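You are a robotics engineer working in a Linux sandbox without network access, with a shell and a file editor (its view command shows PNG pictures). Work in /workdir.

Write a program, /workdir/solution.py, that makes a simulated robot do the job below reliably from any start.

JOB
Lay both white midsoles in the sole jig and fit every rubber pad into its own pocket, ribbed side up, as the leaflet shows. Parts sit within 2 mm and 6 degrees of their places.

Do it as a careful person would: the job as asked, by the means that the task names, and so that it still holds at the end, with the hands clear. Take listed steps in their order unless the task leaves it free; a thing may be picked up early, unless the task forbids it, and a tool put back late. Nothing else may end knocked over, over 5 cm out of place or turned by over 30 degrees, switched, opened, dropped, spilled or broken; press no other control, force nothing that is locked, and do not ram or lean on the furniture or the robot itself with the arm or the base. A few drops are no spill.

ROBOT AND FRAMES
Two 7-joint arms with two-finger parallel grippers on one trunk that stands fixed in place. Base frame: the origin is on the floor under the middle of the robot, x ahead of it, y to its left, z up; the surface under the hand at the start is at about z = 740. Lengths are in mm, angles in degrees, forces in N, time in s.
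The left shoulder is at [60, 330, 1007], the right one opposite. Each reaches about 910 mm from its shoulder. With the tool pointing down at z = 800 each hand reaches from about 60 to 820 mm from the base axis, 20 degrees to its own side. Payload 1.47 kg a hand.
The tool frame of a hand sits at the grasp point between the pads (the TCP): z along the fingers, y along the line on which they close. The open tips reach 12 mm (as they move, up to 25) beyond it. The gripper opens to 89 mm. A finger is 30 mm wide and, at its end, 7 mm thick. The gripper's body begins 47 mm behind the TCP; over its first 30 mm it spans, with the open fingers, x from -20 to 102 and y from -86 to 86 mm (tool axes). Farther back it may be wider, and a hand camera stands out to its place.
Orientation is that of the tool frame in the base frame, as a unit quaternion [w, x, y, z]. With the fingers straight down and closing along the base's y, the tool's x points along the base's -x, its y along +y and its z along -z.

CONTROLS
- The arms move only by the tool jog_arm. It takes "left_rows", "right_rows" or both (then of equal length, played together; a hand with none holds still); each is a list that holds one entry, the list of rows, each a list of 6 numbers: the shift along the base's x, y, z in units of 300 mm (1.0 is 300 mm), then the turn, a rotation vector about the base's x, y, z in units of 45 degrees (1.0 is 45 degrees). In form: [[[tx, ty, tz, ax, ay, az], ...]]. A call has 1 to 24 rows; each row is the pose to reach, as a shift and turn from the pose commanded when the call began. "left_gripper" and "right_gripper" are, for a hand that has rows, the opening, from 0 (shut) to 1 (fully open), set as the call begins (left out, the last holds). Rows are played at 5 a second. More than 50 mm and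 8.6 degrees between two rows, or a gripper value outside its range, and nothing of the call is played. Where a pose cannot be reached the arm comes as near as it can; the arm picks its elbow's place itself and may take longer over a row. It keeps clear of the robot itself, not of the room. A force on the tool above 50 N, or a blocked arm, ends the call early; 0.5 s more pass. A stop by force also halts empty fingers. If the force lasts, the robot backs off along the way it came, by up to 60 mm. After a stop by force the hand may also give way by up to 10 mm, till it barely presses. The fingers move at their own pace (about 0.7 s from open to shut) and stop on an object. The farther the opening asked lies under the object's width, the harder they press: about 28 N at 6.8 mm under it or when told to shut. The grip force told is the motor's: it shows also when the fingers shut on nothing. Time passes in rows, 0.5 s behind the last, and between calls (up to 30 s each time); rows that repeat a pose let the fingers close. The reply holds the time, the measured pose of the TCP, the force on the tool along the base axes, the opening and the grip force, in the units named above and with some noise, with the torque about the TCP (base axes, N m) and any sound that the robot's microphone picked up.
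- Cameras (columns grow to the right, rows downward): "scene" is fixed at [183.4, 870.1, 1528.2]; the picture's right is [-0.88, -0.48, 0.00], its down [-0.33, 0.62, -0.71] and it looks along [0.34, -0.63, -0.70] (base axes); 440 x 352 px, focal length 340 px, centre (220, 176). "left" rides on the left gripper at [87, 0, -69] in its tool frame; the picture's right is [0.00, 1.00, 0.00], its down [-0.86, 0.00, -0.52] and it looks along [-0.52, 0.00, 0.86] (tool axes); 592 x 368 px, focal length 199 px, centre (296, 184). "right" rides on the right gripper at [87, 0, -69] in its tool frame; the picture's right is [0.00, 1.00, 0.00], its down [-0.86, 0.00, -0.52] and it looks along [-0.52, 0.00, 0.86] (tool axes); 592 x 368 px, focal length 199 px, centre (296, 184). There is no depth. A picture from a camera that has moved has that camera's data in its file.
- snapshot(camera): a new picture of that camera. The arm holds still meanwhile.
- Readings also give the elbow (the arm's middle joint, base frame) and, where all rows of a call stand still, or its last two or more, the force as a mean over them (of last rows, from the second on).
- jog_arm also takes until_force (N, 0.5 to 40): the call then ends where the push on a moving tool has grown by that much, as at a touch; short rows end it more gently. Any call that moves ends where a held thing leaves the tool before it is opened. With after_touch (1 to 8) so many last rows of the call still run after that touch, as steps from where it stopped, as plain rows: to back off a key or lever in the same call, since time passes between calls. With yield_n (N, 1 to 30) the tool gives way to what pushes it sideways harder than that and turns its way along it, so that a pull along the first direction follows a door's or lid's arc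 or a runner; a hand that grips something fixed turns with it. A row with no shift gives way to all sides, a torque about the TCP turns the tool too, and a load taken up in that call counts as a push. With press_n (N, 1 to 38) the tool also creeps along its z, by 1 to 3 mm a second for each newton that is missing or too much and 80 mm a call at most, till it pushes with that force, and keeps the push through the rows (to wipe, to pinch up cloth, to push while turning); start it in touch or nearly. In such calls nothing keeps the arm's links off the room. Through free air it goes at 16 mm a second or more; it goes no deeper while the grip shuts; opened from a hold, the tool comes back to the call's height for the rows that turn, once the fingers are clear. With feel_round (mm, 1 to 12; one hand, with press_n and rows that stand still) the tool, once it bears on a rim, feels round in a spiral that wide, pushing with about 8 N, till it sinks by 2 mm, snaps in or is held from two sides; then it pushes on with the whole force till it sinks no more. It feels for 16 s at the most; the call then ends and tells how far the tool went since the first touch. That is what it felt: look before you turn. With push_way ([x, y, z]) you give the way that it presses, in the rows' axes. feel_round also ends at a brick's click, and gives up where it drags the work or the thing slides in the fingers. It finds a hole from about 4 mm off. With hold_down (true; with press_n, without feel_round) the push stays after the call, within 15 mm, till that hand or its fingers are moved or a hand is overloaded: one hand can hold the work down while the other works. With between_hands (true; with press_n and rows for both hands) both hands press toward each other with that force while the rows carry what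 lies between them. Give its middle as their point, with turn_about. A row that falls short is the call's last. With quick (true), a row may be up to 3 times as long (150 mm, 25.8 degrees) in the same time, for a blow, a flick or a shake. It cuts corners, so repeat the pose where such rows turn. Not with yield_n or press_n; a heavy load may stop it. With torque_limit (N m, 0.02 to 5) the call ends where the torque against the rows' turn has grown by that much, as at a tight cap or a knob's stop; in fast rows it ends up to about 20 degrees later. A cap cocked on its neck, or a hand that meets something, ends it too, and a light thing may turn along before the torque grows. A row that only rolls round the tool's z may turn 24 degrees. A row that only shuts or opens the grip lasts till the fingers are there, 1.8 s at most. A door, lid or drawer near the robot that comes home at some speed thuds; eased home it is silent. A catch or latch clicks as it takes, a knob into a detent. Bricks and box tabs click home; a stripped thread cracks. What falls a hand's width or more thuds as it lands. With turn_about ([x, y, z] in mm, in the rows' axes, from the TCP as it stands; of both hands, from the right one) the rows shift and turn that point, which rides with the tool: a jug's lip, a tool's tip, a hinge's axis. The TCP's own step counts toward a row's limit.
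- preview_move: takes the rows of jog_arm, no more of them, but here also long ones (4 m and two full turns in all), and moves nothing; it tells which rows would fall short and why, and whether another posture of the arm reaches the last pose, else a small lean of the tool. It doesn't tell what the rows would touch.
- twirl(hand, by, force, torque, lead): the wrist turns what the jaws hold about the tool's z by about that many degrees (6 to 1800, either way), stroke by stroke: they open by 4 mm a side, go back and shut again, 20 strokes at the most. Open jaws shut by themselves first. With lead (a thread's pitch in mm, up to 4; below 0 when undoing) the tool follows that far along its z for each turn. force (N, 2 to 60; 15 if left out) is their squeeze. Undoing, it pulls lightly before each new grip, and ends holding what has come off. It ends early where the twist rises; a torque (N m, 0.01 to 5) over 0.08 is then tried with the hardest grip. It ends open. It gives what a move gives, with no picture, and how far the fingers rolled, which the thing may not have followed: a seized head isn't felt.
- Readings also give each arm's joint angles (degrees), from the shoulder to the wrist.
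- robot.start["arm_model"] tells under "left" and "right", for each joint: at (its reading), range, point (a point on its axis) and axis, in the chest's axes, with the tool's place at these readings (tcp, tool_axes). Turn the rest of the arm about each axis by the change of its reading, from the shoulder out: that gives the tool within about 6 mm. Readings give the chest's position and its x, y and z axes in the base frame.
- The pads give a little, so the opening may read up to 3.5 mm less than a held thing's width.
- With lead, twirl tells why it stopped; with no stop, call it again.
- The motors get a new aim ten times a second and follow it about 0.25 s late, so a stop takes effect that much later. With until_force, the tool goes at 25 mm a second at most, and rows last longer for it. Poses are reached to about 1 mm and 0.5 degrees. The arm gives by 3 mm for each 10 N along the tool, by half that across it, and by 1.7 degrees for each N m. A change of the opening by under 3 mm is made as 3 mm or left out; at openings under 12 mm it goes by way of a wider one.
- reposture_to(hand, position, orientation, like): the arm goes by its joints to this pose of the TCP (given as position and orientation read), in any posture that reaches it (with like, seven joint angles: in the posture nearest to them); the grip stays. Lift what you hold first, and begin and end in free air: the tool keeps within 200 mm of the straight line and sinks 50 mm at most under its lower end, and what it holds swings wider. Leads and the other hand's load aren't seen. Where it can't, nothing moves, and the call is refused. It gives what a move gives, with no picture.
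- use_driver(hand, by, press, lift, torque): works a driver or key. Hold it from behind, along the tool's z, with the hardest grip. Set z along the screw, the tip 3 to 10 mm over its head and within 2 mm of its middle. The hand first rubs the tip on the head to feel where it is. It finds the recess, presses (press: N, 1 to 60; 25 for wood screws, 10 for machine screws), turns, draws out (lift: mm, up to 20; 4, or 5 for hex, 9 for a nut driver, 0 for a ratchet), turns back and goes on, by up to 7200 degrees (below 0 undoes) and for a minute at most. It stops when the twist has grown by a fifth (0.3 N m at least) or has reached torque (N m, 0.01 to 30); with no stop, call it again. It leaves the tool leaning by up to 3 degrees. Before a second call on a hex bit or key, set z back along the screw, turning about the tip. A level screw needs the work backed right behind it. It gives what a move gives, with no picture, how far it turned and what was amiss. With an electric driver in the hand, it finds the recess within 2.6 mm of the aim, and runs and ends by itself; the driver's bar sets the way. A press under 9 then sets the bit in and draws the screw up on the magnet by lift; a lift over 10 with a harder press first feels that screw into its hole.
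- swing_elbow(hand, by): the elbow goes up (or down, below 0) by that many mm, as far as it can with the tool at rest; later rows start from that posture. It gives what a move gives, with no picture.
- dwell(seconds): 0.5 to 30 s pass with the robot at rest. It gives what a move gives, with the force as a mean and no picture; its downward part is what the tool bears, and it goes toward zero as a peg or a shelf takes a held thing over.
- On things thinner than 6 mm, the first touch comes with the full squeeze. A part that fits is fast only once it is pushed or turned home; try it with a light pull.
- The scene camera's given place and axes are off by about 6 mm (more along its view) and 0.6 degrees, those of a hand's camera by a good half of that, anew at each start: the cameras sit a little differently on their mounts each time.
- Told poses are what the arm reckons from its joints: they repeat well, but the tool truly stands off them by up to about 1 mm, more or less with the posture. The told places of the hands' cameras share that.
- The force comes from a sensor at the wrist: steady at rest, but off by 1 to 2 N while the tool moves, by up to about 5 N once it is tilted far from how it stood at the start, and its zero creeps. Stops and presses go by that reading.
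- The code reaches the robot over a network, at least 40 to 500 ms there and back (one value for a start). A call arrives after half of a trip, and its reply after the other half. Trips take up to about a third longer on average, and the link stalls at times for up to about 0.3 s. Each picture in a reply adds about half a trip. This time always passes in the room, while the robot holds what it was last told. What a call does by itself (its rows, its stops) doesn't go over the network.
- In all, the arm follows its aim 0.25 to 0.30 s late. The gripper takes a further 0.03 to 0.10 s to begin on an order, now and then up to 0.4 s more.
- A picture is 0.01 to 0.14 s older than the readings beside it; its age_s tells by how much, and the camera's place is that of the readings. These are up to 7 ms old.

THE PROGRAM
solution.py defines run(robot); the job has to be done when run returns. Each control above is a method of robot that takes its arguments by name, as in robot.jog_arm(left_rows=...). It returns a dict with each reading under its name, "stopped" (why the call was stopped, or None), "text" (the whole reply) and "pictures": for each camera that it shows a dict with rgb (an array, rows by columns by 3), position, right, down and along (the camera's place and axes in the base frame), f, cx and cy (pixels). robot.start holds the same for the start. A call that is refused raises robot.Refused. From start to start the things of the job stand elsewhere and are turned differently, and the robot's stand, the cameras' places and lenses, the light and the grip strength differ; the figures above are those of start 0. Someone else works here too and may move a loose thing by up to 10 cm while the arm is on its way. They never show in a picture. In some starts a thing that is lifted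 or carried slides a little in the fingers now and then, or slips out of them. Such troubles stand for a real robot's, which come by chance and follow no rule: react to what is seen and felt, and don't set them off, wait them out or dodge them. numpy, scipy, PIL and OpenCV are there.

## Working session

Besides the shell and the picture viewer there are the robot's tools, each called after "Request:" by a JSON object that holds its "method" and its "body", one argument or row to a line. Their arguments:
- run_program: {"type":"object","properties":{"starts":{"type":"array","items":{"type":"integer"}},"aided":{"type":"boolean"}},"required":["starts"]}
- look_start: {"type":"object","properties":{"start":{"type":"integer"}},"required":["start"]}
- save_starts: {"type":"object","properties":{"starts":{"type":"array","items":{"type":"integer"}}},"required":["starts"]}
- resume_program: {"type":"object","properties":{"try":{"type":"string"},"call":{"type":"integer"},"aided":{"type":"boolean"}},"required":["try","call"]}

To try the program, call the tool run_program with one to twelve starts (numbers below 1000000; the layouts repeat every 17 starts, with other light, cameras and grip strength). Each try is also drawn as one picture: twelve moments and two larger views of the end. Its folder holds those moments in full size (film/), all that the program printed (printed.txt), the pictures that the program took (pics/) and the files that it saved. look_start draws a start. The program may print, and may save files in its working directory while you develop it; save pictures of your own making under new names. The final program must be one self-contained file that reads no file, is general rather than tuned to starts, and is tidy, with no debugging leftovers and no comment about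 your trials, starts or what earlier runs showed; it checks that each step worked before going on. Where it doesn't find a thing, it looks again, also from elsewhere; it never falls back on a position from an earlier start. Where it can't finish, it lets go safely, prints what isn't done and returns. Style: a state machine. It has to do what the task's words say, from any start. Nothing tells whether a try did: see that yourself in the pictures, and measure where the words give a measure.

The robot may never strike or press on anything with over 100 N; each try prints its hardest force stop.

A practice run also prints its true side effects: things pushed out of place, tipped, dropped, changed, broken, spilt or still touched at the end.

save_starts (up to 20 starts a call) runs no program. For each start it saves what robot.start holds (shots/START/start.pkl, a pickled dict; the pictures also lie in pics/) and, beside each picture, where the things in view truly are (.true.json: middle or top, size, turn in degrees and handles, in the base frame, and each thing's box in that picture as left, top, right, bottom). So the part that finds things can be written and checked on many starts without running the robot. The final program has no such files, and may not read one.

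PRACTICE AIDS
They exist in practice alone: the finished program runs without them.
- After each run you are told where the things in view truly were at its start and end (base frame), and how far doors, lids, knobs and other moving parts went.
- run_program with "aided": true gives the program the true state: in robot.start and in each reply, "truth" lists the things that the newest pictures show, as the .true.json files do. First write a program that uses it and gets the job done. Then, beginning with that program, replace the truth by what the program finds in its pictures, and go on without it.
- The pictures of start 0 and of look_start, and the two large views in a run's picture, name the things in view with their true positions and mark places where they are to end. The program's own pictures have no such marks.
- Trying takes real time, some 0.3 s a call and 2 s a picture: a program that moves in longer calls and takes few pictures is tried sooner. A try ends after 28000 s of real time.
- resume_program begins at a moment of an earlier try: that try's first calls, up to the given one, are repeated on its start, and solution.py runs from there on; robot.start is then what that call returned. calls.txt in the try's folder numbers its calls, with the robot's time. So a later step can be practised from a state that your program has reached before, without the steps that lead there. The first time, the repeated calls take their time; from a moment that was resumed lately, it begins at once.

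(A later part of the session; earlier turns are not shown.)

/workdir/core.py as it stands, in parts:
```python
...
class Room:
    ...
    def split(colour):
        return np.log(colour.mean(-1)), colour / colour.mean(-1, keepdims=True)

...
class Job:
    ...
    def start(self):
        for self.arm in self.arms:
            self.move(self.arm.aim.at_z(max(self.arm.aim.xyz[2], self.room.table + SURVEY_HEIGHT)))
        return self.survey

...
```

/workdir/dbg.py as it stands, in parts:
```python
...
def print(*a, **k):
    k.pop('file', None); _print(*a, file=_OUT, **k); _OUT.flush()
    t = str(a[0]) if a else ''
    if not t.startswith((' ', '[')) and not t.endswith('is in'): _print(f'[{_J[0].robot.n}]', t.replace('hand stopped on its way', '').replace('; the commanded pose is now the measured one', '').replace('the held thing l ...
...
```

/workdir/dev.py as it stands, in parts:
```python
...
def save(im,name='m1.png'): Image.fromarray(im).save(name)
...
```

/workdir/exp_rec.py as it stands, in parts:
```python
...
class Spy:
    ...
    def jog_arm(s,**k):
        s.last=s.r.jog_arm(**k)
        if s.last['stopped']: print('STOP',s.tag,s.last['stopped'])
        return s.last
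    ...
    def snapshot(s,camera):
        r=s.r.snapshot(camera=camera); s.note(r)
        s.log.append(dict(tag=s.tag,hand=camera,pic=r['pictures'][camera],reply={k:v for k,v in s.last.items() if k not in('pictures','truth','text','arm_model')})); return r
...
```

```bash
cd /workdir && sed -n 1,260p src/a_model.py | cut -c1-140
```

```text
"""Lays both midsoles in the sole jig and fits the twelve rubber pads, in the leaflet's order.

Lengths are in mm, angles in degrees. The place of a thing is [x, y, z of its foot, yaw, tilt about x, tilt about y].
"""
from collections import Counter, namedtuple
from copy import copy
from functools import lru_cache
from itertools import product

import cv2
import numpy as np
from scipy.ndimage import gaussian_filter1d
from scipy.optimize import least_squares
from scipy.spatial.distance import cdist
from scipy.spatial.transform import Rotation

# ---------------------------------------------------------------- the parts

# Seen from above with the toe toward +y; side -1 is the mirror image. Polygons run clockwise.
SOLE = [(4.7, 104.8), (14.7, 102.9), (23.3, 97.4), (30.4, 90.1), (35.3, 81.2), (38.1, 71.4), (39.3, 61.2),
        (39.8, 51.0), (38.8, 40.9), (36.4, 31.0), (32.3, 21.7), (26.7, 13.1), (22.5, 3.8), (20.3, -6.2),
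        (18.9, -16.3), (19.3, -26.5), (21.7, -36.4), (23.9, -46.3), (24.9, -56.5), (25.7, -66.7), (25.2, -76.9),
        (22.0, -86.6), (16.6, -95.2), (8.8, -101.8), (-0.9, -104.9), (-10.8, -102.6), (-18.9, -96.4),
        (-24.7, -88.0), (-28.1, -78.4), (-29.3, -68.3), (-29.4, -58.1), (-29.6, -47.9), (-29.7, -37.6),
        (-29.9, -27.4), (-30.3, -17.2), (-31.9, -7.2), (-33.9, 2.8), (-36.4, 12.7), (-38.9, 22.6), (-39.8, 32.8),
        (-39.8, 43.0), (-39.4, 53.2), (-36.8, 63.0), (-32.6, 72.4), (-27.5, 81.2), (-21.1, 89.2), (-13.3, 95.7),
        (-4.9, 101.6)]
POCKETS = {
    'arch': [(-16.12, -41.43), (-22.16, 3.51), (10.72, 3.5), (4.66, -41.37)],
    'heel': [(-9.89, -98.91), (-20.07, -89.35), (-23.66, -71.84), (-22.62, -52.44), (19.23, -52.45),
             (20.18, -71.82), (16.63, -89.36), (6.47, -99.02)],
    'outer': [(-31.05, 11.21), (-34.96, 26.84), (-35.16, 39.15), (-3.29, 46.93), (-3.25, 18.14)],
    'inner': [(0.88, 19.21), (0.8, 48.11), (34.72, 56.49), (34.05, 41.78), (29.35, 26.34)],
    'toe': [(-29.48, 66.64), (-23.24, 79.29), (-15.99, 87.81), (2.92, 100.08), (8.8, 99.92), (16.58, 96.49),
            (26.33, 87.93), (29.67, 81.21)],
    'flex': [(-35.05, 43.19), (-34.84, 53.26), (-32.25, 61.83), (31.49, 77.7), (34.55, 60.54)]}
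GROOVE_AT = {'arch': -2.15, 'heel': -58.45, 'outer': 38.4, 'inner': 46.95, 'toe': 93.15, 'flex': 69.85}
GROOVE_PITCH = 6.0
# Colour as a share of the table's.
COLOURS = {'arch': (0.25, 0.39, 0.71), 'heel': (0.21, 0.21, 0.21), 'outer': (0.52, 0.525, 0.545),
           'inner': (0.97, 0.49, 0.21), 'toe': (0.72, 0.25, 0.23), 'flex': (0.23, 0.52, 0.51)}
PLATE_COLOUR, SOLE_COLOUR, POCKET_COLOUR = (0.50, 0.56, 0.63), (1.14, 1.09, 1.03), (0.77, 0.69, 0.54)
# The grip (x, y, line of closing) with which the fingers have room at the part's seat.
SEAT_GRIPS = {'sole': (-4.0, -17.0, 0), 'arch': (-5.7, -19.0, 90), 'heel': (-1.7, -75.7, 90),
              'outer': (-18.3, 29.0, 103.9), 'inner': (16.8, 37.7, 103.9), 'toe': (4.0, 86.5, 103.9),
              'flex': (-0.3, 60.5, 103.9)}
ORDER = ('sole', 'arch', 'heel', 'outer', 'inner', 'toe', 'flex')
JIG_SIZE, JIG_HEIGHT, JIG_BED, PIN_HEIGHT, PIN_RADIUS = (230.0, 250.0), 12.0, (-54.24, 1.62), 14.0, 4.0
PINS = [(-23.1, 97.75), (-78.0, 93.6), (-10.1, 46.9), (-98.3, 41.3), (-77.8, -96.25), (-33.6, -96.25)]
SOLE_HEIGHT, POCKET_DEPTH, PAD_HEIGHT, RIB_HEIGHT, PAD_PLAY, PAD_CORNER = 18.0, 5.0, 10.0, 1.2, 0.55, 1.8
LEAFLET_WIDTH, LEAFLET_DEPTH, LEAFLET_HEIGHT, LEAFLET_LEAN = 420.0, 193.0, 265.0, 63.0
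LEAFLET_PATCHES = [[(-92, 35), (-65, 131), (43, 113), (18, 15)], [(79, 15), (79, 120), (174, 120), (174, 15)],
                   [(-190, 168), (-175, 231), (-102, 220), (-119, 156)]]
RED, BLUE, GREY = np.array([1.0, 0, 0]), np.array([0, 0, 1.0]), np.full(3, 1 / 3)
SIDES, ALIKE = (1, -1), ('arch', 'heel')


def heading(angle):
    return np.array([np.cos(np.radians(angle)), np.sin(np.radians(angle))])


def bearing(vector):
    return np.degrees(np.arctan2(vector[1], vector[0]))


def wrap(angle):
    return (angle + 180) % 360 - 180


def turned(points, angle):
    c, s = heading(angle)
    return np.asarray(points, float) @ np.array([[c, s], [-s, c]])


def at_height(points, z):
    return np.column_stack([points, np.broadcast_to(z, len(points))])


def rotation(vector):
    return cv2.Rodrigues(np.radians(np.array(vector, float)))[0]


def attitude(place):
    return rotation((0, 0, place[3])) @ rotation((place[4], place[5], 0))


def to_world(place, points):
    return np.asarray(points, float) @ attitude(place).T + place[:3]


def place_from(origin, axes):
    *_, z, w = Rotation.from_matrix(axes).as_quat()
    yaw = wrap(2 * bearing((w, z)))
    return np.r_[origin, yaw, Rotation.from_matrix(rotation((0, 0, -yaw)) @ axes).as_rotvec(degrees=True)[:2]]


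def flat_place(xy, z, yaw):
    return np.array([xy[0], xy[1], z, yaw, 0.0, 0.0])


def shifted(place, xy, z):
    """The level place at xy and z in the frame of another."""
    return flat_place(place[:2] + turned(xy, place[3]), place[2] + z, place[3])


def tilt_of(place):
    return float(np.linalg.norm(place[4:]))


def apart(place, other):
    """The level distance and the turn between two places."""
    return np.linalg.norm(place[:2] - other[:2]), abs(wrap(place[3] - other[3]))


def box(half_x, half_y):
    return np.array([(-half_x, -half_y), (-half_x, half_y), (half_x, half_y), (half_x, -half_y)], float)


def mirrored(polygon, side):
    return (np.array(polygon, float) * (side, 1))[::side]


def side_normals(polygon):
    along = np.roll(polygon, -1, 0) - polygon
    return along[:, ::-1] * (-1, 1) / np.linalg.norm(along, axis=1)[:, None]


def grown(polygon, by):
    after = side_normals(polygon)
    before = np.roll(after, 1, 0)
    return polygon + by * (before + after) / (1 + (before * after).sum(1))[:, None]


def rounded(polygon, radius):
    after = side_normals(polygon)
    points = []
    for centre, first, last in zip(grown(polygon, -radius), np.roll(after, 1, 0), after):
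        sweep = wrap(bearing(last) - bearing(first))
        steps = np.linspace(0, sweep, 2 + int(abs(sweep) / 25))
        points += [centre + radius * heading(bearing(first) + step) for step in steps]
    return np.array(points)


def along_outline(polygon, spacing, corner_gap=0.0):
    """Evenly spaced points on a polygon, and their outward normals."""
    ends = np.r_[0, np.cumsum(np.linalg.norm(np.roll(polygon, -1, 0) - polygon, axis=1))]
    way = np.arange(spacing / 2, ends[-1], spacing)
    edge = np.searchsorted(ends, way) - 1
    keep = np.minimum(way - ends[edge], ends[edge + 1] - way) >= corner_gap
    closed = np.vstack([polygon, polygon[:1]])
    points = np.column_stack([np.interp(way, ends, closed[:, k]) for k in (0, 1)])
    return points[keep], side_normals(polygon)[edge[keep]]


def depth_inside(polygon, points):
    """How far each point lies inside the polygon (negative outside)."""
    contour = np.asarray(polygon, np.float32)
    return np.array([cv2.pointPolygonTest(contour, (float(x), float(y)), True) for x, y in points])


def hull_of(points):
    return cv2.convexHull(np.asarray(points, np.float32), clockwise=True)[:, 0].astype(float)


def gap_outside(polygon, points):
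    """How far each point keeps off the convex hull of a polygon, at least (negative inside)."""
    hull = hull_of(polygon)
    normals = side_normals(hull)
    return (points[:, :2] @ normals.T - (hull * normals).sum(1)).max(1)


# An edge to be looked for in a picture. look: 'rise' or 'fall' of brightness along the normals, or a 'light' or
# 'dark' line. Where a wall faces the camera, the edge shows at the height `foot`.
Edge = namedtuple('Edge', 'points normals z foot channel look')
Grip = namedtuple('Grip', 'point line width skew')


class Shape:
    """One kind of part, in its own frame: what it looks like and how it is held."""

    def __init__(self, kind, side):
        self.kind, self.side = kind, side
        self.seat = np.zeros(2)
        {'jig': self._jig, 'sole': self._sole}.get(kind, self._pad)()
        self.radius = np.linalg.norm(self.outline, axis=1).max()

    def _jig(self):
        self.outline, self.height = box(JIG_SIZE[0] / 2, JIG_SIZE[1] / 2), JIG_HEIGHT
        self.rim = Edge(*along_outline(self.outline, 3, 5), JIG_HEIGHT, 0, RED, 'rise')
        self.pins = [pin + box(PIN_RADIUS, PIN_RADIUS) for side in SIDES for pin in mirrored(PINS, side)]
        self.beds = {side: mirrored(np.add(SOLE, JIG_BED), side) for side in SIDES}
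        self.lines = {side: Edge(*along_outline(bed, 2.5), JIG_HEIGHT, JIG_HEIGHT, RED, 'light')
                      for side, bed in self.beds.items()}
        self.edges = [self.rim, *self.lines.values()]
        self.shades = [(self.outline, -0.5)]
        self.shades += [(grown(bed, by), by / 1.8) for bed in self.beds.values() for by in (0.9, -0.9)]

    def _sole(self):
        self.outline, self.height = mirrored(SOLE, self.side), SOLE_HEIGHT
        self.seat = np.multiply(JIG_BED, (self.side, 1))
        self.pockets = {kind: mirrored(pocket, self.side) for kind, pocket in POCKETS.items()}
        self.rim = Edge(*along_outline(self.outline, 2.5), SOLE_HEIGHT, SOLE_HEIGHT, BLUE, 'fall')
        self.lips = {kind: Edge(*along_outline(pocket, 2, 1.5), SOLE_HEIGHT, SOLE_HEIGHT, BLUE, 'rise')
                     for kind, pocket in self.pockets.items()}
        self.edges = [self.rim, *self.lips.values()]
        self.shades = [(self.outline, 0.4), *((pocket, -0.2) for pocket in self.pockets.values())]
        self.grips = [self._seat_grip(np.zeros(2))]

    def _pad(self):
        pocket = mirrored(POCKETS[self.kind], self.side)
        self.seat = (pocket.min(0) + pocket.max(0)) / 2
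        self.outline, self.height = rounded(grown(pocket - self.seat, -PAD_PLAY), PAD_CORNER), PAD_HEIGHT
        colour = np.array(COLOURS[self.kind])
        dim, self.vivid = np.eye(3)[[colour.argmin(), colour.argmax()]] if np.ptp(colour) > 0.1 else (1.5 * GREY, GREY)
        self.against_table = dim - 0.5 * self.vivid
        rows = (GROOVE_AT[self.kind] - self.seat[1]) % GROOVE_PITCH + GROOVE_PITCH * np.arange(-5, 5)
        points = np.array(list(product(np.arange(-36.0, 36.0), rows)))
        between_ribs = np.minimum(*[depth_inside(self.outline, points + (0, dy)) for dy in (-2, 2)]) > 1.3
        grooves = points[between_ribs]
        shoulder = PAD_HEIGHT - RIB_HEIGHT
        self.rim = Edge(*along_outline(self.outline, 0.8), shoulder, 0, self.against_table, 'rise')
        middle = PAD_HEIGHT - RIB_HEIGHT / 2
        self.ribs = Edge(grooves, np.tile([0.0, 1.0], (len(grooves), 1)), middle, middle, self.vivid, 'dark')
        self.edges = [self.rim]  # the ribs do not show to a camera that looks along them at a slant
        self.shades = [(point + box(0.5, 0.9), -1.0) for point in grooves]
        self.grips = [self._seat_grip(self.seat)]
        self.grips += [grip for grip in map(self._free_grip, range(0, 180, 6)) if grip.skew < 27]

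    def _seat_grip(self, origin):
        x, y, line = SEAT_GRIPS[self.kind]
        point, line = np.array([x * self.side, y]) - origin, line * self.side
        local = turned(along_outline(self.outline, 0.5)[0] - point, -line)
        across = local[np.abs(local[:, 1]) < 15, 0]
        return Grip(point + heading(line) * (across.min() + across.max()) / 2, line, np.ptp(across), 0.0)

    def _free_grip(self, line):
        """The grip along this line; skew is how far the spots that the jaws meet are from facing each other."""
        across, along = turned(along_outline(self.outline, 0.5)[0], -line).T
        spots = along[across < across.min() + 0.8], along[across > across.max() - 0.8]
        begin, end = max(spot.min() for spot in spots), min(spot.max() for spot in spots)
        point = turned([(across.min() + across.max()) / 2, (begin + end) / 2], line)
        return Grip(point, line, np.ptp(across), max(0.0, bearing((np.ptp(across), begin - end))))

    def footprint(self, place):
        return place[:2] + turned(self.outline, place[3])

    def solid(self, place, foot=0.0):
        return to_world(place, np.vstack([at_height(self.outline, foot), at_height(self.outline, self.height)]))

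    def middle(self, place):
        return to_world(place, (0, 0, self.height / 2))

    def place_around(self, middle, axes):
        return place_from(middle - axes[:, 2] * self.height / 2, axes)


@lru_cache(maxsize=None)
def shape_of(kind, side=1):
    return Shape(kind, side)
```

```bash
cd /workdir && cp solution.py bak/dev_048.py && python - <<'EOF'
L=[l.split() for l in open('runs/046_start2066/calls.txt')]
out=[]
for a,b in zip(L,L[1:]):
    out.append(f"{b[0]}:{b[3][:4]}{float(b[1])-float(a[1]):.1f}")
print(' '.join(out[50:260]))
EOF
cat > solution.py <<'EOF'
def run(robot):
    print(robot.start.get('text', '')[:600])
EOF
```

```text
52:jog_5.7 53:jog_1.4 54:repo1.5 55:jog_5.2 56:snap0.1 57:jog_2.5 58:snap0.1 59:jog_1.2 60:jog_4.0 61:jog_1.0 62:jog_1.4 63:snap0.1 64:jog_1.3 65:jog_2.1 66:jog_1.2 67:jog_1.0 68:jog_2.7 69:snap0.1 70:jog_3.6 71:snap0.1 72:jog_4.7 73:jog_2.2 74:snap0.1 75:jog_13.3 76:jog_4.4 77:jog_1.5 78:jog_1.8 79:jog_1.1 80:jog_1.0 81:jog_1.8 82:snap0.1 83:jog_3.7 84:snap0.1 85:jog_1.3 86:swin1.0 87:jog_4.7 88:jog_2.2 89:snap0.1 90:jog_9.7 91:snap0.1 92:jog_3.4 93:snap0.1 94:jog_2.5 95:snap0.0 96:jog_1.3 97:jog_4.1 98:jog_1.0 99:jog_1.7 100:snap0.0 101:jog_1.3 102:jog_2.1 103:snap0.1 104:jog_1.3 105:jog_3.3 106:jog_1.4 107:jog_1.0 108:jog_1.1 109:snap0.0 110:jog_3.4 111:snap0.0 112:jog_5.7 113:jog_1.0 114:jog_4.2 115:snap0.1 116:jog_3.1 117:snap0.1 118:jog_1.3 119:jog_4.1 120:jog_1.0 121:jog_1.4 122:snap0.1 123:jog_1.3 124:jog_2.4 125:snap0.1 126:jog_1.4 127:jog_3.6 128:jog_1.4 129:jog_1.0 130:jog_1.1 131:snap0.0 132:jog_3.9 133:snap0.0 134:jog_3.6 135:snap0.0 136:jog_1.5 137:jog_2.9 138:jog_1.0 139:jog_1.4 140:snap0.1 141:jog_1.3 142:jog_4.7 143:jog_1.2 144:snap0.1 145:jog_1.3 146:jog_2.6 147:jog_1.5 148:jog_1.0 149:jog_1.0 150:snap0.1 151:jog_1.5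 152:swin1.4 153:jog_2.8 154:snap0.1 155:jog_3.0 156:snap0.1 157:jog_1.3 158:jog_2.8 159:jog_1.0 160:jog_1.4 161:snap0.1 162:jog_1.3 163:jog_2.5 164:jog_1.2 165:jog_1.0 166:jog_2.2 167:snap0.1 168:jog_4.0 169:snap0.1 170:jog_4.6 171:snap0.1 172:jog_5.0 173:jog_2.9 174:jog_1.0 175:jog_1.0 176:jog_1.9 177:snap0.1 178:jog_2.3 179:jog_2.7 180:jog_1.0 181:jog_1.0 182:jog_2.3 183:snap0.0 184:jog_4.9 185:jog_2.8 186:snap0.1 187:jog_3.0 188:snap0.1 189:jog_12.4 190:jog_4.0 191:jog_2.6 192:jog_1.7 193:jog_1.0 194:jog_2.0 195:jog_4.6 196:jog_3.5 197:jog_1.4 198:jog_1.0 199:jog_1.9 200:snap0.0 201:jog_3.9 202:snap0.1 203:jog_4.6 204:snap0.1 205:jog_4.5 206:snap0.1 207:jog_3.0 208:snap0.1 209:jog_1.3 210:jog_2.9 211:jog_1.0 212:jog_1.4 213:snap0.1 214:jog_1.3 215:jog_2.0 216:snap0.1 217:jog_1.3 218:jog_2.1 219:jog_1.4 220:jog_1.0 221:jog_1.0 222:snap0.1 223:jog_4.3 224:snap0.0 225:jog_5.4 226:snap0.1 227:jog_1.4 228:jog_3.0 229:jog_1.1 230:jog_1.4 231:jog_1.2 232:jog_4.0 233:jog_4.6 234:jog_3.2 235:jog_1.4 236:jog_1.2 237:jog_1.4 238:swin2.5 239:jog_3.2 240:snap0.1 241:jog_3.5 242:repo3.4 243:jog_5.1 244:jog_3.2 245:snap0.0 246:jog_1.5 247:jog_3.1 248:jog_1.0 249:jog_1.4 250:snap0.1 251:jog_1.3 252:jog_4.2 253:snap0.1 254:jog_1.6 255:jog_1.3 256:jog_1.0 257:jog_2.2 258:snap0.1 259:jog_4.0 260:snap0.1 261:jog_4.6
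```

Request:
{"method": "resume_program", "body": {
  "try": "046_start2066",
  "call": 110
}}

```text
start 2066: the program ran to its end; ended at 230 s after 0 calls; force stops 1, the hardest at 50 N; side effects: none; picture: runs/049_start2066/film.png
truly, at the start (base frame, mm): sole jig middle [590.0, -40.0, 753.0], turned -90.0 degrees; midsole middle [500.0, 165.0, 749.0], turned -89.0 degrees; heel pad middle [382.0, -54.0, 745.0], turned 137.0 degrees; arch plate middle [751.0, 392.0, 745.0], turned 56.0 degrees; inner ball pad middle [620.0, -305.0, 745.0], turned 174.0 degrees; outer ball pad middle [449.0, 308.0, 745.0], turned 49.0 degrees; flex pad middle [537.0, -397.0, 745.0], turned 38.0 degrees; toe pad middle [522.0, 274.0, 745.0], turned 104.0 degrees; midsole middle [586.0, -222.0, 749.0], turned -89.0 degrees; heel pad middle [920.0, -377.0, 745.0], turned 115.0 degrees; arch plate middle [433.0, -241.0, 745.0], turned -78.0 degrees; inner ball pad middle [640.0, 267.0, 745.0], turned -155.0 degrees; outer ball pad middle [801.0, -308.0, 745.0], turned -163.0 degrees; flex pad middle [381.0, 58.0, 745.0], turned 136.0 degrees; toe pad middle [407.0, -171.0, 745.0], turned -64.0 degrees; heel lift middle [500.0, 478.0, 743.0], turned -88.0 degrees
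truly, at the end (base frame, mm): sole jig middle [590.0, -40.0, 753.0], turned -90.0 degrees; midsole middle [500.0, 165.0, 749.0], turned -89.0 degrees; heel pad middle [382.0, -54.0, 745.0], turned 137.0 degrees; arch plate middle [751.0, 392.0, 745.0], turned 56.0 degrees; inner ball pad middle [620.0, -305.0, 745.0], turned 174.0 degrees; outer ball pad middle [449.0, 308.0, 745.0], turned 49.0 degrees; flex pad middle [537.0, -397.0, 745.0], turned 38.0 degrees; toe pad middle [522.0, 274.0, 745.0], turned 104.0 degrees; midsole middle [592.0, -94.0, 761.0], turned -90.0 degrees; heel pad middle [920.0, -377.0, 745.0], turned 115.0 degrees; arch plate middle [433.0, -241.0, 745.0], turned -78.0 degrees; inner ball pad middle [640.0, 267.0, 745.0], turned -155.0 degrees; outer ball pad middle [801.0, -308.0, 745.0], turned -163.0 degrees; flex pad middle [381.0, 58.0, 745.0], turned 136.0 degrees; toe pad middle [407.0, -171.0, 745.0], turned -64.0 degrees; heel lift middle [500.0, 478.0, 743.0], turned -88.0 degrees
t: 229.8
left_position: [479.3, 469.6, 950.0]
left_orientation: [0.001, 0.769, 0.639, -0.003]
left_wrist_force: [-0.1, 0.4, 0.0]
left_mean force: [-0.03, 0.29, 0.04]
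left_wrist_torque: [-0.07, -0.02, -0.01]
left_gripper_width: 88.8
left_gripper_force: 0.1
left_joint angles: [-17.6, -4.0, -0.9, 124.3, 0.2, 59.9, 60.8]
left_elbow: [89.9, 339.9, 1303.1]
right_position: [479.1, 168.3, 858.0]
right_orientation: [0.001, 0.994, -0.105, -0.003]
right_wrist_force: [-0.4, -0.1, 0.2]
right_mean force: [-0.4, -0.04, 0.32]
right_wrist_torque: [0.02, -0.06, 0.01]
right_gripper_width: 88.8
right_gripper_forc
```

```bash
cd /workdir && cat > solution.py <<'EOF'
def run(robot):
    s = robot.start
    print(s.get('stopped'), [(k, s[k]) for k in ('right_position', 'right_orientation', 'right_wrist_force', 'right_gripper_width')])
    robot.snapshot(camera='right')
EOF
```

```text
(no output)
```

Request:
{"method": "resume_program", "body": {
  "try": "046_start2066",
  "call": 76
}}

```text
start 2066: the program ran to its end; ended at 171 s after 1 calls; force stops 0; side effects: none; picture: runs/050_start2066/film.png
truly, at the start (base frame, mm): sole jig middle [590.0, -40.0, 753.0], turned -90.0 degrees; midsole middle [500.0, 165.0, 749.0], turned -89.0 degrees; heel pad middle [382.0, -54.0, 745.0], turned 137.0 degrees; arch plate middle [751.0, 392.0, 745.0], turned 56.0 degrees; inner ball pad middle [620.0, -305.0, 745.0], turned 174.0 degrees; outer ball pad middle [449.0, 308.0, 745.0], turned 49.0 degrees; flex pad middle [537.0, -397.0, 745.0], turned 38.0 degrees; toe pad middle [522.0, 274.0, 745.0], turned 104.0 degrees; midsole middle [586.0, -222.0, 749.0], turned -89.0 degrees; heel pad middle [920.0, -377.0, 745.0], turned 115.0 degrees; arch plate middle [433.0, -241.0, 745.0], turned -78.0 degrees; inner ball pad middle [640.0, 267.0, 745.0], turned -155.0 degrees; outer ball pad middle [801.0, -308.0, 745.0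], turned -163.0 degrees; flex pad middle [381.0, 58.0, 745.0], turned 136.0 degrees; toe pad middle [407.0, -171.0, 745.0], turned -64.0 degrees; heel lift middle [500.0, 478.0, 743.0], turned -88.0 degrees
truly, at the end (base frame, mm): sole jig middle [590.0, -40.0, 753.0], turned -90.0 degrees; midsole middle [500.0, 165.0, 749.0], turned -89.0 degrees; heel pad middle [382.0, -54.0, 745.0], turned 137.0 degrees; arch plate middle [751.0, 392.0, 745.0], turned 56.0 degrees; inner ball pad middle [620.0, -305.0, 745.0], turned 174.0 degrees; outer ball pad middle [449.0, 308.0, 745.0], turned 49.0 degrees; flex pad middle [537.0, -397.0, 745.0], turned 38.0 degrees; toe pad middle [522.0, 274.0, 745.0], turned 104.0 degrees; midsole middle [594.0, -168.0, 762.0], turned -91.0 degrees; heel pad middle [920.0, -377.0, 745.0], turned 115.0 degrees; arch plate middle [433.0, -241.0, 745.0], turned -78.0 degrees; inner ball pad middle [640.0, 267.0, 745.0], turned -155.0 degrees; outer ball pad middle [801.0, -308.0, 745.0], turned -163.0 degrees; flex pad middle [381.0, 58.0, 745.0], turned 136.0 degrees; toe pad middle [407.0, -171.0, 745.0], turned -64.0 degrees; heel lift middle [500.0, 478.0, 743.0], turned -88.0 degrees
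None [('right_position', [606.7, -172.8, 783.2]), ('right_orientation', [-0.002, 0.999, 0.051, 0.002]), ('right_wrist_force', [-0.1, 0.1, 0.2]), ('right_gripper_width', 88.8)]
```

Request:
{"method": "resume_program", "body": {
  "try": "046_start2066",
  "call": 77
}}

```text
start 2066: the program ran to its end; ended at 172 s after 1 calls; force stops 1, the hardest at 50 N; side effects: none; picture: runs/051_start2066/film.png
truly, at the start (base frame, mm): sole jig middle [590.0, -40.0, 753.0], turned -90.0 degrees; midsole middle [500.0, 165.0, 749.0], turned -89.0 degrees; heel pad middle [382.0, -54.0, 745.0], turned 137.0 degrees; arch plate middle [751.0, 392.0, 745.0], turned 56.0 degrees; inner ball pad middle [620.0, -305.0, 745.0], turned 174.0 degrees; outer ball pad middle [449.0, 308.0, 745.0], turned 49.0 degrees; flex pad middle [537.0, -397.0, 745.0], turned 38.0 degrees; toe pad middle [522.0, 274.0, 745.0], turned 104.0 degrees; midsole middle [586.0, -222.0, 749.0], turned -89.0 degrees; heel pad middle [920.0, -377.0, 745.0], turned 115.0 degrees; arch plate middle [433.0, -241.0, 745.0], turned -78.0 degrees; inner ball pad middle [640.0, 267.0, 745.0], turned -155.0 degrees; outer ball pad middle [801.0, -308.0, 745.0], turned -163.0 degrees; flex pad middle [381.0, 58.0, 745.0], turned 136.0 degrees; toe pad middle [407.0, -171.0, 745.0], turned -64.0 degrees; heel lift middle [500.0, 478.0, 743.0], turned -88.0 degrees
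truly, at the end (base frame, mm): sole jig middle [590.0, -40.0, 753.0], turned -90.0 degrees; midsole middle [500.0, 165.0, 749.0], turned -89.0 degrees; heel pad middle [382.0, -54.0, 745.0], turned 137.0 degrees; arch plate middle [751.0, 392.0, 745.0], turned 56.0 degrees; inner ball pad middle [620.0, -305.0, 745.0], turned 174.0 degrees; outer ball pad middle [449.0, 308.0, 745.0], turned 49.0 degrees; flex pad middle [537.0, -397.0, 745.0], turned 38.0 degrees; toe pad middle [522.0, 274.0, 745.0], turned 104.0 degrees; midsole middle [601.0, -209.0, 749.0], turned -95.0 degrees; heel pad middle [920.0, -377.0, 745.0], turned 115.0 degrees; arch plate middle [433.0, -241.0, 745.0], turned -78.0 degrees; inner ball pad middle [640.0, 267.0, 745.0], turned -155.0 degrees; outer ball pad middle [801.0, -308.0, 745.0], turned -163.0 degrees; flex pad middle [381.0, 58.0, 745.0], turned 136.0 degrees; toe pad middle [407.0, -171.0, 745.0], turned -64.0 degrees; heel lift middle [500.0, 478.0, 743.0], turned -88.0 degrees
stopped in row 1 (right hand): the force on the tool passed its limit at 50 N (the readings are from after the stop); the commanded pose is now the measured one [('right_position', [606.6, -173.7, 782.3]), ('right_orientation', [0.002, 0.999, 0.051, -0.003]), ('right_wrist_force', [-0.2, 0.1, 0.3]), ('right_gripper_width', 0.0)]
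```

```bash
cd /workdir && ls runs/050_start2066/pics runs/046_start2066/pics | head -30; sed -n 1,236p src/f_plan.py
```

```text
runs/046_start2066/pics:
000_left.json
000_left.png
000_right.json
000_right.png
000_scene.json
000_scene.png
009_left.json
009_left.png
012_left.json
012_left.png
014_left.json
014_left.png
017_left.json
017_left.png
021_right.json
021_right.png
023_right.json
023_right.png
026_right.json
026_right.png
028_right.json
028_right.png
031_right.json
031_right.png
033_right.json
033_right.png
036_right.json
036_right.png
038_right.json


# ---------------------------------------------------------------- planning a move

SEAT_DEPTHS = {'sole': 12.0, 'flex': 3.3}  # how far down the fingers reach; a pad's pocket leaves them 4.5
PAD_SEAT_DEPTH, FIRM_DEPTH = 4.5, 8.0
SHIFT_COST = 3.0
PITCHES = (0, -8, 8, -16, 16, -24, 24)
QUARTER_TURNS = {33: -57, -57: 33}  # the pitch of the hand before and after it stands a pad on edge

Plan = namedtuple('Plan', 'hold goal side')  # side is None where the part is only shifted on the table
Push = namedtuple('Push', 'arm begin end')


class Hold(namedtuple('Hold', 'arm shape grip flip pitch depth')):
    """A way to take a part: flip turns the hand round, pitch leans it about the line on which the fingers close."""

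    @property
    def opening(self):
        return min(self.grip.width + 12, FULL_OPENING)

    def pose(self, place):
        yaw = place[3] + self.grip.line - 90 + self.flip
        pose = Pose(np.zeros(3), yaw, self.pitch * heading(yaw))
        face = pose.world(FINGER_FACE + (0, 0, tip_length(self.grip.width)))
        lowest = face[:, 2].min()
        middle = face[face[:, 2] < lowest + self.depth, :2].mean(0)
        xy = place[:2] + turned(self.grip.point, place[3]) - middle
        return self.arm.unwound(pose.moved(*xy, self.shape.solid(place)[:, 2].max() - self.depth - lowest))


class Load:
    """A part as it sits between the fingers."""

    def __init__(self, shape, place, pose):
        self.shape = shape
        self.origin, self.axes = (place[:3] - pose.xyz) @ pose.axes, pose.axes.T @ attitude(place)
        self.points = (shape.solid(place) - pose.xyz) @ pose.axes

    def place(self, pose):
        return place_from(pose.world(self.origin), pose.axes @ self.axes)

    def pose(self, place, tilt):
        axes = rotation((tilt[1], -tilt[0], 0)) @ attitude(place) @ self.axes.T
        return pose_from(place[:3] - axes @ self.origin, axes, 0.0)


def workable(room, arm, pose, opening, load=NO_LOAD, spare=0.0):
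    """Whether the hand can take this pose, and come straight down to it."""
    return all(min(arm.slack(at)) >= spare and room.clear(at, opening, load)
               for at in (pose, room.lifted(pose, opening, load)))


def putting_pose(room, arm, load, place, opening, spare=0.0):
    """The pose that brings the load to a place, and by how much the load has to tilt for the arm to reach."""
    for tilt in (0, 1.5, 3, 4.5, 6, 8, 10):
        pose = arm.unwound(load.pose(place, tilt * heading(arm.outward(place))))
        if workable(room, arm, pose, opening, load.points, spare):
            return pose, tilt
    return None, np.inf


def finger_room(room, thing, hold):
    """How far the fingers, open or shut, stay from the things around a part."""
    pose = hold.pose(thing.place)
    return min(room.finger_gap(pose, opening, thing) for opening in (hold.opening, hold.grip.width))


def picking_cost(room, thing, hold):
    if not workable(room, hold.arm, hold.pose(thing.place), hold.opening, spare=3):
        return np.inf
    return 2.0 * thing.failures(hold.grip) + 0.8 * max(0.0, 3 - finger_room(room, thing, hold))


def seatings(room, arms, thing):
    """The holds with which a part can go into its seat, the easiest first: (cost, plan)."""
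    shape, side, found = thing.shape, room.own_side(thing), []
    seat = room.seat(thing.kind, side)
    for arm, flip, pitch in product(arms, (0, 180), PITCHES):
        hold = Hold(arm, shape, shape.grips[0], flip, pitch, SEAT_DEPTHS.get(thing.kind, PAD_SEAT_DEPTH))
        pose, tilt = putting_pose(room, arm, Load(shape, seat, hold.pose(seat)), seat, hold.opening, spare=3)
        if pose is not None:
            winding = abs(arm.side * (pose.yaw - arm.outward(seat)) - 180)
            cost = (0.3 * abs(pitch) + tilt) * (2 if thing.kind == 'flex' else 1)
            found.append((cost + 0.003 * winding, Plan(hold, seat, side)))
    return sorted(found, key=lambda option: option[0])


def shifting_goal(room, thing, hold, load, place, then=None):
    """A free place near `place`, and tilted like it, where a load can be laid to be taken up with another hold."""
    arm, shape = hold.arm, thing.shape
    sheet, bare = room.bare_table(thing)
    spots = sheet.points()[::10, ::10, :2][bare[::10, ::10] > min(shape.radius, 36) + 24]
    for spot in spots[np.argsort(np.linalg.norm(spots - place[:2], axis=1))]:
        for turn in sorted(range(-175, 176, 25), key=abs):
            goal = np.r_[spot, 0, place[3] + arm.outward(spot) - arm.outward(place) + turn, place[4:]]
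            if sheet.values(bare, shape.solid(goal)).min() < 21:
                continue
            pose = load.pose(goal, (0, 0))
            goal[2] = room.table - min(shape.solid(goal)[:, 2].min(), pose.xyz[2] - pose.overhang(hold.grip.width))
            if (workable(room, arm, arm.unwound(pose.moved(z=goal[2])), hold.opening, spare=15)
                    and (then is None or workable(room, then.arm, then.pose(goal), then.opening, spare=15))):
                return goal
    return None


def plan_shift(room, thing, holds, then=None):
    """A move to a free place with the cheapest of the holds (cost, hold) that allows one."""
    for cost, hold in sorted(holds, key=lambda option: option[0])[:6]:
        load = Load(thing.shape, thing.place, hold.pose(thing.place))
        goal = shifting_goal(room, thing, hold, load, thing.place, then) if cost < np.inf else None
        if goal is not None:
            return Plan(hold, goal, None)
    return None


def plan_move(room, arms, thing):
    """Takes a part straight to its seat if it lies well for that, or else to a place where it does."""
    options = seatings(room, arms, thing)
    if not options:
        return None
    cost, direct = min(((cost + picking_cost(room, thing, plan.hold), plan) for cost, plan in options),
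                       key=lambda option: option[0])
    if cost <= options[0][0] + SHIFT_COST:
        return direct
    shape, shifts = thing.shape, []
    depth = SEAT_DEPTHS['sole'] if thing.kind == 'sole' else FIRM_DEPTH
    for pitch in range(0, 56, 5):
        for arm, grip, flip, sign in product(arms, shape.grips, (0, 180), (-1, 1)[:1 + (pitch > 0)]):
            hold = Hold(arm, shape, grip, flip, sign * pitch, depth)
            extra = 0.1 * pitch + (0 if grip is shape.grips[0] else 1 + 0.02 * grip.width + 0.15 * grip.skew)
            shifts.append((extra + picking_cost(room, thing, hold), hold))
        if min(option[0] for option in shifts) < 0.1 * pitch:
            break
    return plan_shift(room, thing, shifts, options[0][1].hold) or (direct if cost < np.inf else None)


class Rescue:
    """Plans how a part that is astray or hemmed in gets onto a free place of the table, and right side up.

    A pad that lies upside down is stood on edge, and one that stands on edge is tipped over.
    """

    def __init__(self, room, arms, thing):
        self.room, self.arms, self.thing, self.place = room, arms, thing, thing.place
        shape, rim = thing.shape, along_outline(thing.shape.outline, 1.2)[0]
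        levels = np.linspace(0, shape.height - RIB_HEIGHT, 5)
        self.walls = to_world(self.place, np.vstack([at_height(rim, z) for z in levels]))
        self.middle = shape.middle(self.place)
        self.sheet = Sheet(self.middle, 110, room.table, 0.5)
        self.relief = cv2.dilate(room.relief(self.sheet, thing), np.ones((7, 7)))

    def plan(self):
        push = self.toppling() if self.thing.kind != 'sole' and 60 < tilt_of(self.place) < 120 else None
        if push:
            return push
        then, limit = None, np.inf
        for cost, hold, load, after in self.quarter_turns() if tilt_of(self.place) > 175 else []:
            if cost < limit and (then is None or self.allows(hold)):
                goal = shifting_goal(self.room, self.thing, hold, load, after)
                if goal is not None and self.allows(hold):
                    return Plan(hold, goal, None)
                if goal is not None:
                    then, limit = hold, cost + SHIFT_COST
        holds = []
        for pitch in (*PITCHES, -32, 32, -42, -52):
            if min((cost for cost, _ in holds), default=np.inf) > 1 + 0.15 * abs(pitch):
                holds += [(cost + 0.15 * abs(pitch), hold) for cost, hold in self.holds(range(0, 180, 6), pitch)
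                          if self.allows(hold)]
        return plan_shift(self.room, self.thing, holds, then)

    def allows(self, hold):
        return workable(self.room, hold.arm, hold.pose(self.place), hold.opening, spare=3)

    def holds(self, lines, pitch):
        """The holds that close along these lines, each as deep as the things around allow: (cost, hold)."""
        for line, offset in product(lines, (0, -6, 6, -12, 12)):
            across, along = turned(self.walls[:, :2] - self.middle[:2], -line).T
            across = across[np.abs(along - offset) < 18]
            if np.ptp(across) > FULL_OPENING - 8:
                continue
            point = self.middle[:2] + turned([(across.min() + across.max()) / 2, offset], line)
            grip = Grip(turned(point - self.place[:2], -self.place[3]), line - self.place[3], np.ptp(across), 0.0)
            for flip in (0, 180):
                hold = Hold(self.arms[0], self.thing.shape, grip, flip, pitch, min(np.ptp(self.walls[:, 2]) + 2, 22))
                fingers = np.vstack([finger_points(grip.width), finger_points(hold.opening)])
                for _ in range(2):
                    points = hold.pose(self.place).world(fingers)
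                    lack = max(0.0, (self.sheet.values(self.relief, points) + 0.8 - points[:, 2]).max())
                    hold = hold._replace(depth=max(hold.depth - lack, 0.5))
                cost = self.flaw(hold) + 2.0 * self.thing.failures(grip)
                if cost < 25:
                    for arm in self.arms:
                        yield cost + 0.002 * np.linalg.norm(point - arm.shoulder[:2]), hold._replace(arm=arm)

    def flaw(self, hold):
        """How poor a hold is: shallow, on slanting walls, on spots that do not face each other, or off centre."""
        pose, width = hold.pose(self.place), hold.grip.width
        x, y, z = ((self.walls - pose.xyz) @ pose.axes - (0, 0, tip_length(width))).T
        between, near = (np.abs(x) < 13) & (z < -1.5), (np.abs(x) < 21) & (z < 4)
        if between.sum() < 10:
            return np.inf
        spots = [np.column_stack([x, z])[between & (way > way[between].max() - 0.8)] for way in (y, -y)]
        skew = bearing((np.ptp(y[between]), cdist(*spots).min()))
        bite = min(-spot[:, 1].min() for spot in spots)
        off_centre = abs(np.vstack(spots)[:, 0].mean() - x.mean())
        return 0.2 * skew + np.ptp(y[near]) - np.ptp(y[between]) + max(0.0, 7 - bite) + 0.05 * off_centre

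    def toppling(self):
        """A push with the shut fingers high up on the ribbed face, if there is room for it."""
        room, ribs = self.room, bearing(attitude(self.place)[:, 2])
        sheet, bare = room.bare_table(self.thing)
        if sheet.values(bare, self.middle[None])[0] < 38:
            return None
        z = room.table + tip_length(0) + max(PAD_HEIGHT + 2.5, 0.7 * np.ptp(self.walls[:, 2]))
        for arm, turn in product(sorted(self.arms, key=lambda arm: abs(arm.shoulder[1] - self.middle[1])), (90, -90)):
            begin = arm.unwound(upright(np.r_[self.middle[:2] + 25 * heading(ribs), z], ribs + turn))
            end = begin.moved(*-33 * heading(ribs))
            if all(workable(room, arm, pose, 0, spare=3) for pose in (begin, end)):
                return Push(arm, begin, end)
        return None

    def quarter_turns(self):
        """Ways to stand a pad on edge, the best first: (cost, hold, load, place after)."""
        shape, found = self.thing.shape, []
        line = bearing(attitude(self.place)[:, :2] @ heading(shape.grips[0].line + 90))
        for pitch, then in QUARTER_TURNS.items():
            for cost, hold in self.holds([line], pitch):
                pose = hold.pose(self.place)
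                load, rolled = Load(shape, self.place, pose), pose._replace(lean=then * heading(pose.yaw))
                after, walls = load.place(rolled), rolled.world((self.walls - pose.xyz) @ pose.axes)
                base = walls[walls[:, 2] < walls[:, 2].min() + 1, :2] @ heading(line)
                fall = max(0.0, walls[:, 2].min() - rolled.xyz[2] + rolled.overhang(hold.grip.width))
                cost += 0.4 * fall + 0.3 * max(0.0, 18 - np.ptp(base)) + 4 * self.thing.tried_pitches.count(pitch)
                found.append((cost, hold, load, after))
        return sorted(found, key=lambda option: option[0])
```

```bash
cd /workdir && ls runs/050_start2066/pics | tail -4; ls runs/046_start2066/pics | grep -E '^0(69|71|74)'; python - <<'EOF'
from PIL import Image
import glob
ps=[sorted(glob.glob('runs/050_start2066/pics/*right.png'))[-1]]+[f'runs/046_start2066/pics/{n}' for n in ('069_right.png','071_right.png','074_right.png')]
import os
ps=[p for p in ps if os.path.exists(p)]
print(ps)
im=Image.new('RGB',(592*2,368*2))
for i,p in enumerate(ps): im.paste(Image.open(p),(592*(i%2),368*(i//2)))
im.save('m.png')
EOF
```

```text
098_right.json
098_right.png
074_right.json
074_right.png
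['runs/050_start2066/pics/098_right.png', 'runs/046_start2066/pics/074_right.png']
```

View /workdir/m.png

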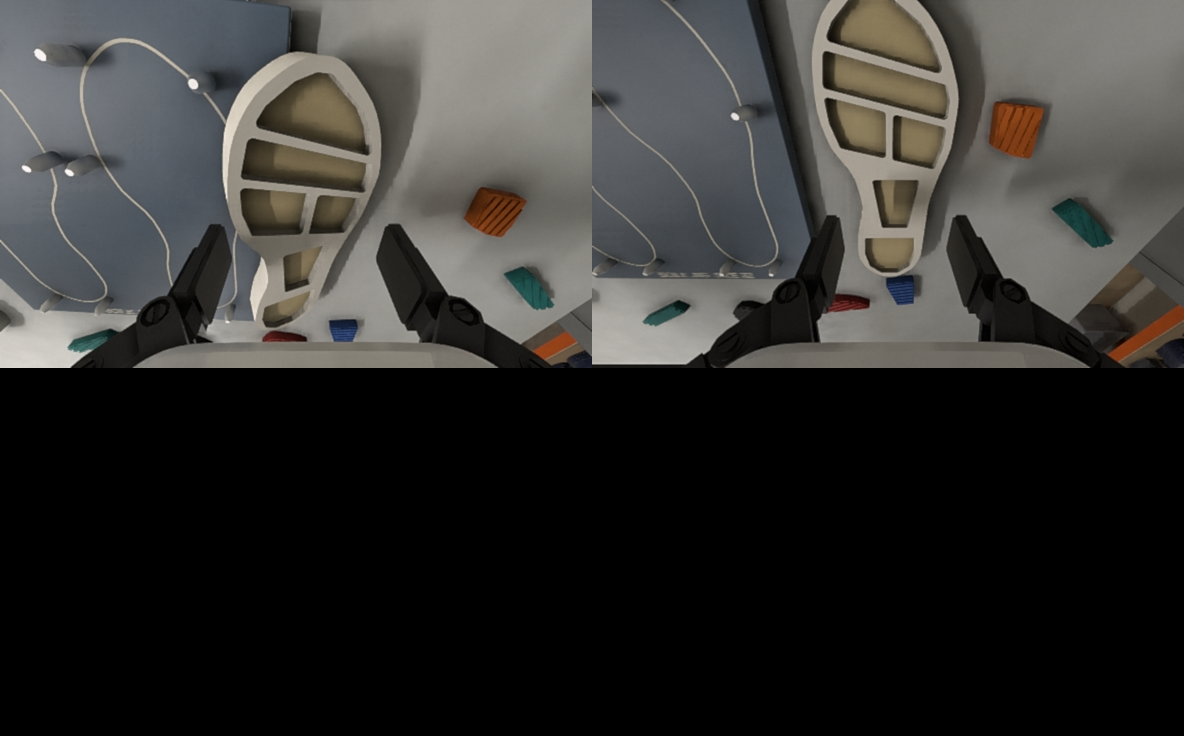

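```bash
cd /workdir && cat > solution.py <<'EOF'
def run(robot):
    def show(s): print(s.get('stopped'), [s[k] for k in ('t', 'right_position', 'right_orientation', 'right_wrist_force', 'right_gripper_width')])
    show(robot.start)
    r = robot.jog_arm(right_rows=[[[0] * 6] * 6], right_gripper=0, yield_n=6)
    show(r); print(r['text'][-300:])
    robot.snapshot(camera='right')
    r = robot.jog_arm(right_rows=[[[0, 0, 0.05, 0, 0, 0], [0, 0, 0.1, 0, 0, 0]]])
    show(r)
    robot.snapshot(camera='right')
EOF
```

```text
(no output)
```

Request:
{"method": "resume_program", "body": {
  "try": "046_start2066",
  "call": 76
}}

```text
start 2066: the program ran to its end; ended at 173 s after 4 calls; force stops 1, the hardest at 50 N; side effects: none; picture: runs/052_start2066/film.png
truly, at the start (base frame, mm): sole jig middle [590.0, -40.0, 753.0], turned -90.0 degrees; midsole middle [500.0, 165.0, 749.0], turned -89.0 degrees; heel pad middle [382.0, -54.0, 745.0], turned 137.0 degrees; arch plate middle [751.0, 392.0, 745.0], turned 56.0 degrees; inner ball pad middle [620.0, -305.0, 745.0], turned 174.0 degrees; outer ball pad middle [449.0, 308.0, 745.0], turned 49.0 degrees; flex pad middle [537.0, -397.0, 745.0], turned 38.0 degrees; toe pad middle [522.0, 274.0, 745.0], turned 104.0 degrees; midsole middle [586.0, -222.0, 749.0], turned -89.0 degrees; heel pad middle [920.0, -377.0, 745.0], turned 115.0 degrees; arch plate middle [433.0, -241.0, 745.0], turned -78.0 degrees; inner ball pad middle [640.0, 267.0, 745.0], turned -155.0 degrees; outer ball pad middle [801.0, -308.0, 745.0], turned -163.0 degrees; flex pad middle [381.0, 58.0, 745.0], turned 136.0 degrees; toe pad middle [407.0, -171.0, 745.0], turned -64.0 degrees; heel lift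 middle [500.0, 478.0, 743.0], turned -88.0 degrees
truly, at the end (base frame, mm): sole jig middle [590.0, -40.0, 753.0], turned -90.0 degrees; midsole middle [500.0, 165.0, 749.0], turned -89.0 degrees; heel pad middle [382.0, -54.0, 745.0], turned 137.0 degrees; arch plate middle [751.0, 392.0, 745.0], turned 56.0 degrees; inner ball pad middle [620.0, -305.0, 745.0], turned 174.0 degrees; outer ball pad middle [449.0, 308.0, 745.0], turned 49.0 degrees; flex pad middle [537.0, -397.0, 745.0], turned 38.0 degrees; toe pad middle [522.0, 274.0, 745.0], turned 104.0 degrees; midsole middle [601.0, -204.0, 749.0], turned -93.0 degrees; heel pad middle [920.0, -377.0, 745.0], turned 115.0 degrees; arch plate middle [433.0, -241.0, 745.0], turned -78.0 degrees; inner ball pad middle [640.0, 267.0, 745.0], turned -155.0 degrees; outer ball pad middle [801.0, -308.0, 745.0], turned -163.0 degrees; flex pad middle [381.0, 58.0, 745.0], turned 136.0 degrees; toe pad middle [407.0, -171.0, 745.0], turned -64.0 degrees; heel lift middle [500.0, 478.0, 743.0], turned -88.0 degrees
None [170.5, [606.7, -172.8, 783.2], [-0.002, 0.999, 0.051, 0.002], [-0.1, 0.1, 0.2], 88.8]
stopped in row 1 (right hand): the force on the tool passed its limit at 50 N (the readings are from after the stop); the commanded pose is now the measured one [172.0, [604.9, -173.5, 782.5], [0.003, 0.999, 0.052, -0.003], [0.1, 0.4, 0.5], 0.0]
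.0]
chest position: [0.0, 0.1, 1007.1]
chest axes: [[1.0, 0.0, 0.0], [0.0, 1.0, 0.0], [0.0, 0.0, 1.0]]
stops so far: 1, the hardest at 50 N
stopped in row 1 (right hand): the force on the tool passed its limit at 50 N (the readings are from after the stop); the commanded pose is now the measured one
None [173.2, [605.6, -173.9, 813.1], [0.003, 0.999, 0.052, -0.003], [0.0, -0.2, 0.0], 0.0]
```

```bash
cd /workdir && cat > solution.py <<'EOF'
def run(robot):
    def show(s): print(s.get('stopped'), [s[k] for k in ('t', 'right_position', 'right_orientation', 'right_wrist_force', 'right_gripper_width')])
    show(robot.jog_arm(right_rows=[[[0, 0, -7.5 / 300, 0, 0, 0]] * 2]))
    show(robot.jog_arm(right_rows=[[[0] * 6] * 3], right_gripper=0))
    robot.snapshot(camera='right')
    show(robot.jog_arm(right_rows=[[[0, 0, 0.05, 0, 0, 0], [0, 0, 0.1, 0, 0, 0]]]))
    robot.snapshot(camera='right')
EOF
```

```text
(no output)
```

Request:
{"method": "resume_program", "body": {
  "try": "046_start2066",
  "call": 76
}}

```text
start 2066: the program ran to its end; ended at 176 s after 5 calls; force stops 0; side effects: midsole1 is still touched; picture: runs/053_start2066/film.png
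truly, at the start (base frame, mm): sole jig middle [590.0, -40.0, 753.0], turned -90.0 degrees; midsole middle [500.0, 165.0, 749.0], turned -89.0 degrees; heel pad middle [382.0, -54.0, 745.0], turned 137.0 degrees; arch plate middle [751.0, 392.0, 745.0], turned 56.0 degrees; inner ball pad middle [620.0, -305.0, 745.0], turned 174.0 degrees; outer ball pad middle [449.0, 308.0, 745.0], turned 49.0 degrees; flex pad middle [537.0, -397.0, 745.0], turned 38.0 degrees; toe pad middle [522.0, 274.0, 745.0], turned 104.0 degrees; midsole middle [586.0, -222.0, 749.0], turned -89.0 degrees; heel pad middle [920.0, -377.0, 745.0], turned 115.0 degrees; arch plate middle [433.0, -241.0, 745.0], turned -78.0 degrees; inner ball pad middle [640.0, 267.0, 745.0], turned -155.0 degrees; outer ball pad middle [801.0, -308.0, 745.0], turned -163.0 degrees; flex pad middle [381.0, 58.0, 745.0], turned 136.0 degrees; toe pad middle [407.0, -171.0, 745.0], turned -64.0 degrees; heel lift middle [500.0, 478.0, 743.0], turned -88.0 degrees
truly, at the end (base frame, mm): sole jig middle [590.0, -40.0, 753.0], turned -90.0 degrees; midsole middle [500.0, 165.0, 749.0], turned -89.0 degrees; heel pad middle [382.0, -54.0, 745.0], turned 137.0 degrees; arch plate middle [751.0, 392.0, 745.0], turned 56.0 degrees; inner ball pad middle [620.0, -305.0, 745.0], turned 174.0 degrees; outer ball pad middle [449.0, 308.0, 745.0], turned 49.0 degrees; flex pad middle [537.0, -397.0, 745.0], turned 38.0 degrees; toe pad middle [522.0, 274.0, 745.0], turned 104.0 degrees; midsole middle [606.0, -180.0, 778.0], turned -91.0 degrees; heel pad middle [920.0, -377.0, 745.0], turned 115.0 degrees; arch plate middle [433.0, -241.0, 745.0], turned -78.0 degrees; inner ball pad middle [640.0, 267.0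, 745.0], turned -155.0 degrees; outer ball pad middle [801.0, -308.0, 745.0], turned -163.0 degrees; flex pad middle [381.0, 58.0, 745.0], turned 136.0 degrees; toe pad middle [407.0, -171.0, 745.0], turned -64.0 degrees; heel lift middle [500.0, 478.0, 743.0], turned -88.0 degrees
None [171.6, [606.8, -172.8, 776.1], [-0.002, 0.999, 0.052, 0.003], [-0.1, -0.1, 0.1], 88.8]
None [173.8, [610.3, -171.0, 786.2], [0.004, 0.999, 0.051, 0.008], [-2.3, 0.3, 14.2], 48.3]
None [175.5, [610.0, -173.4, 812.2], [0.003, 0.999, 0.052, 0.007], [-0.3, -1.2, 7.8], 26.5]
```

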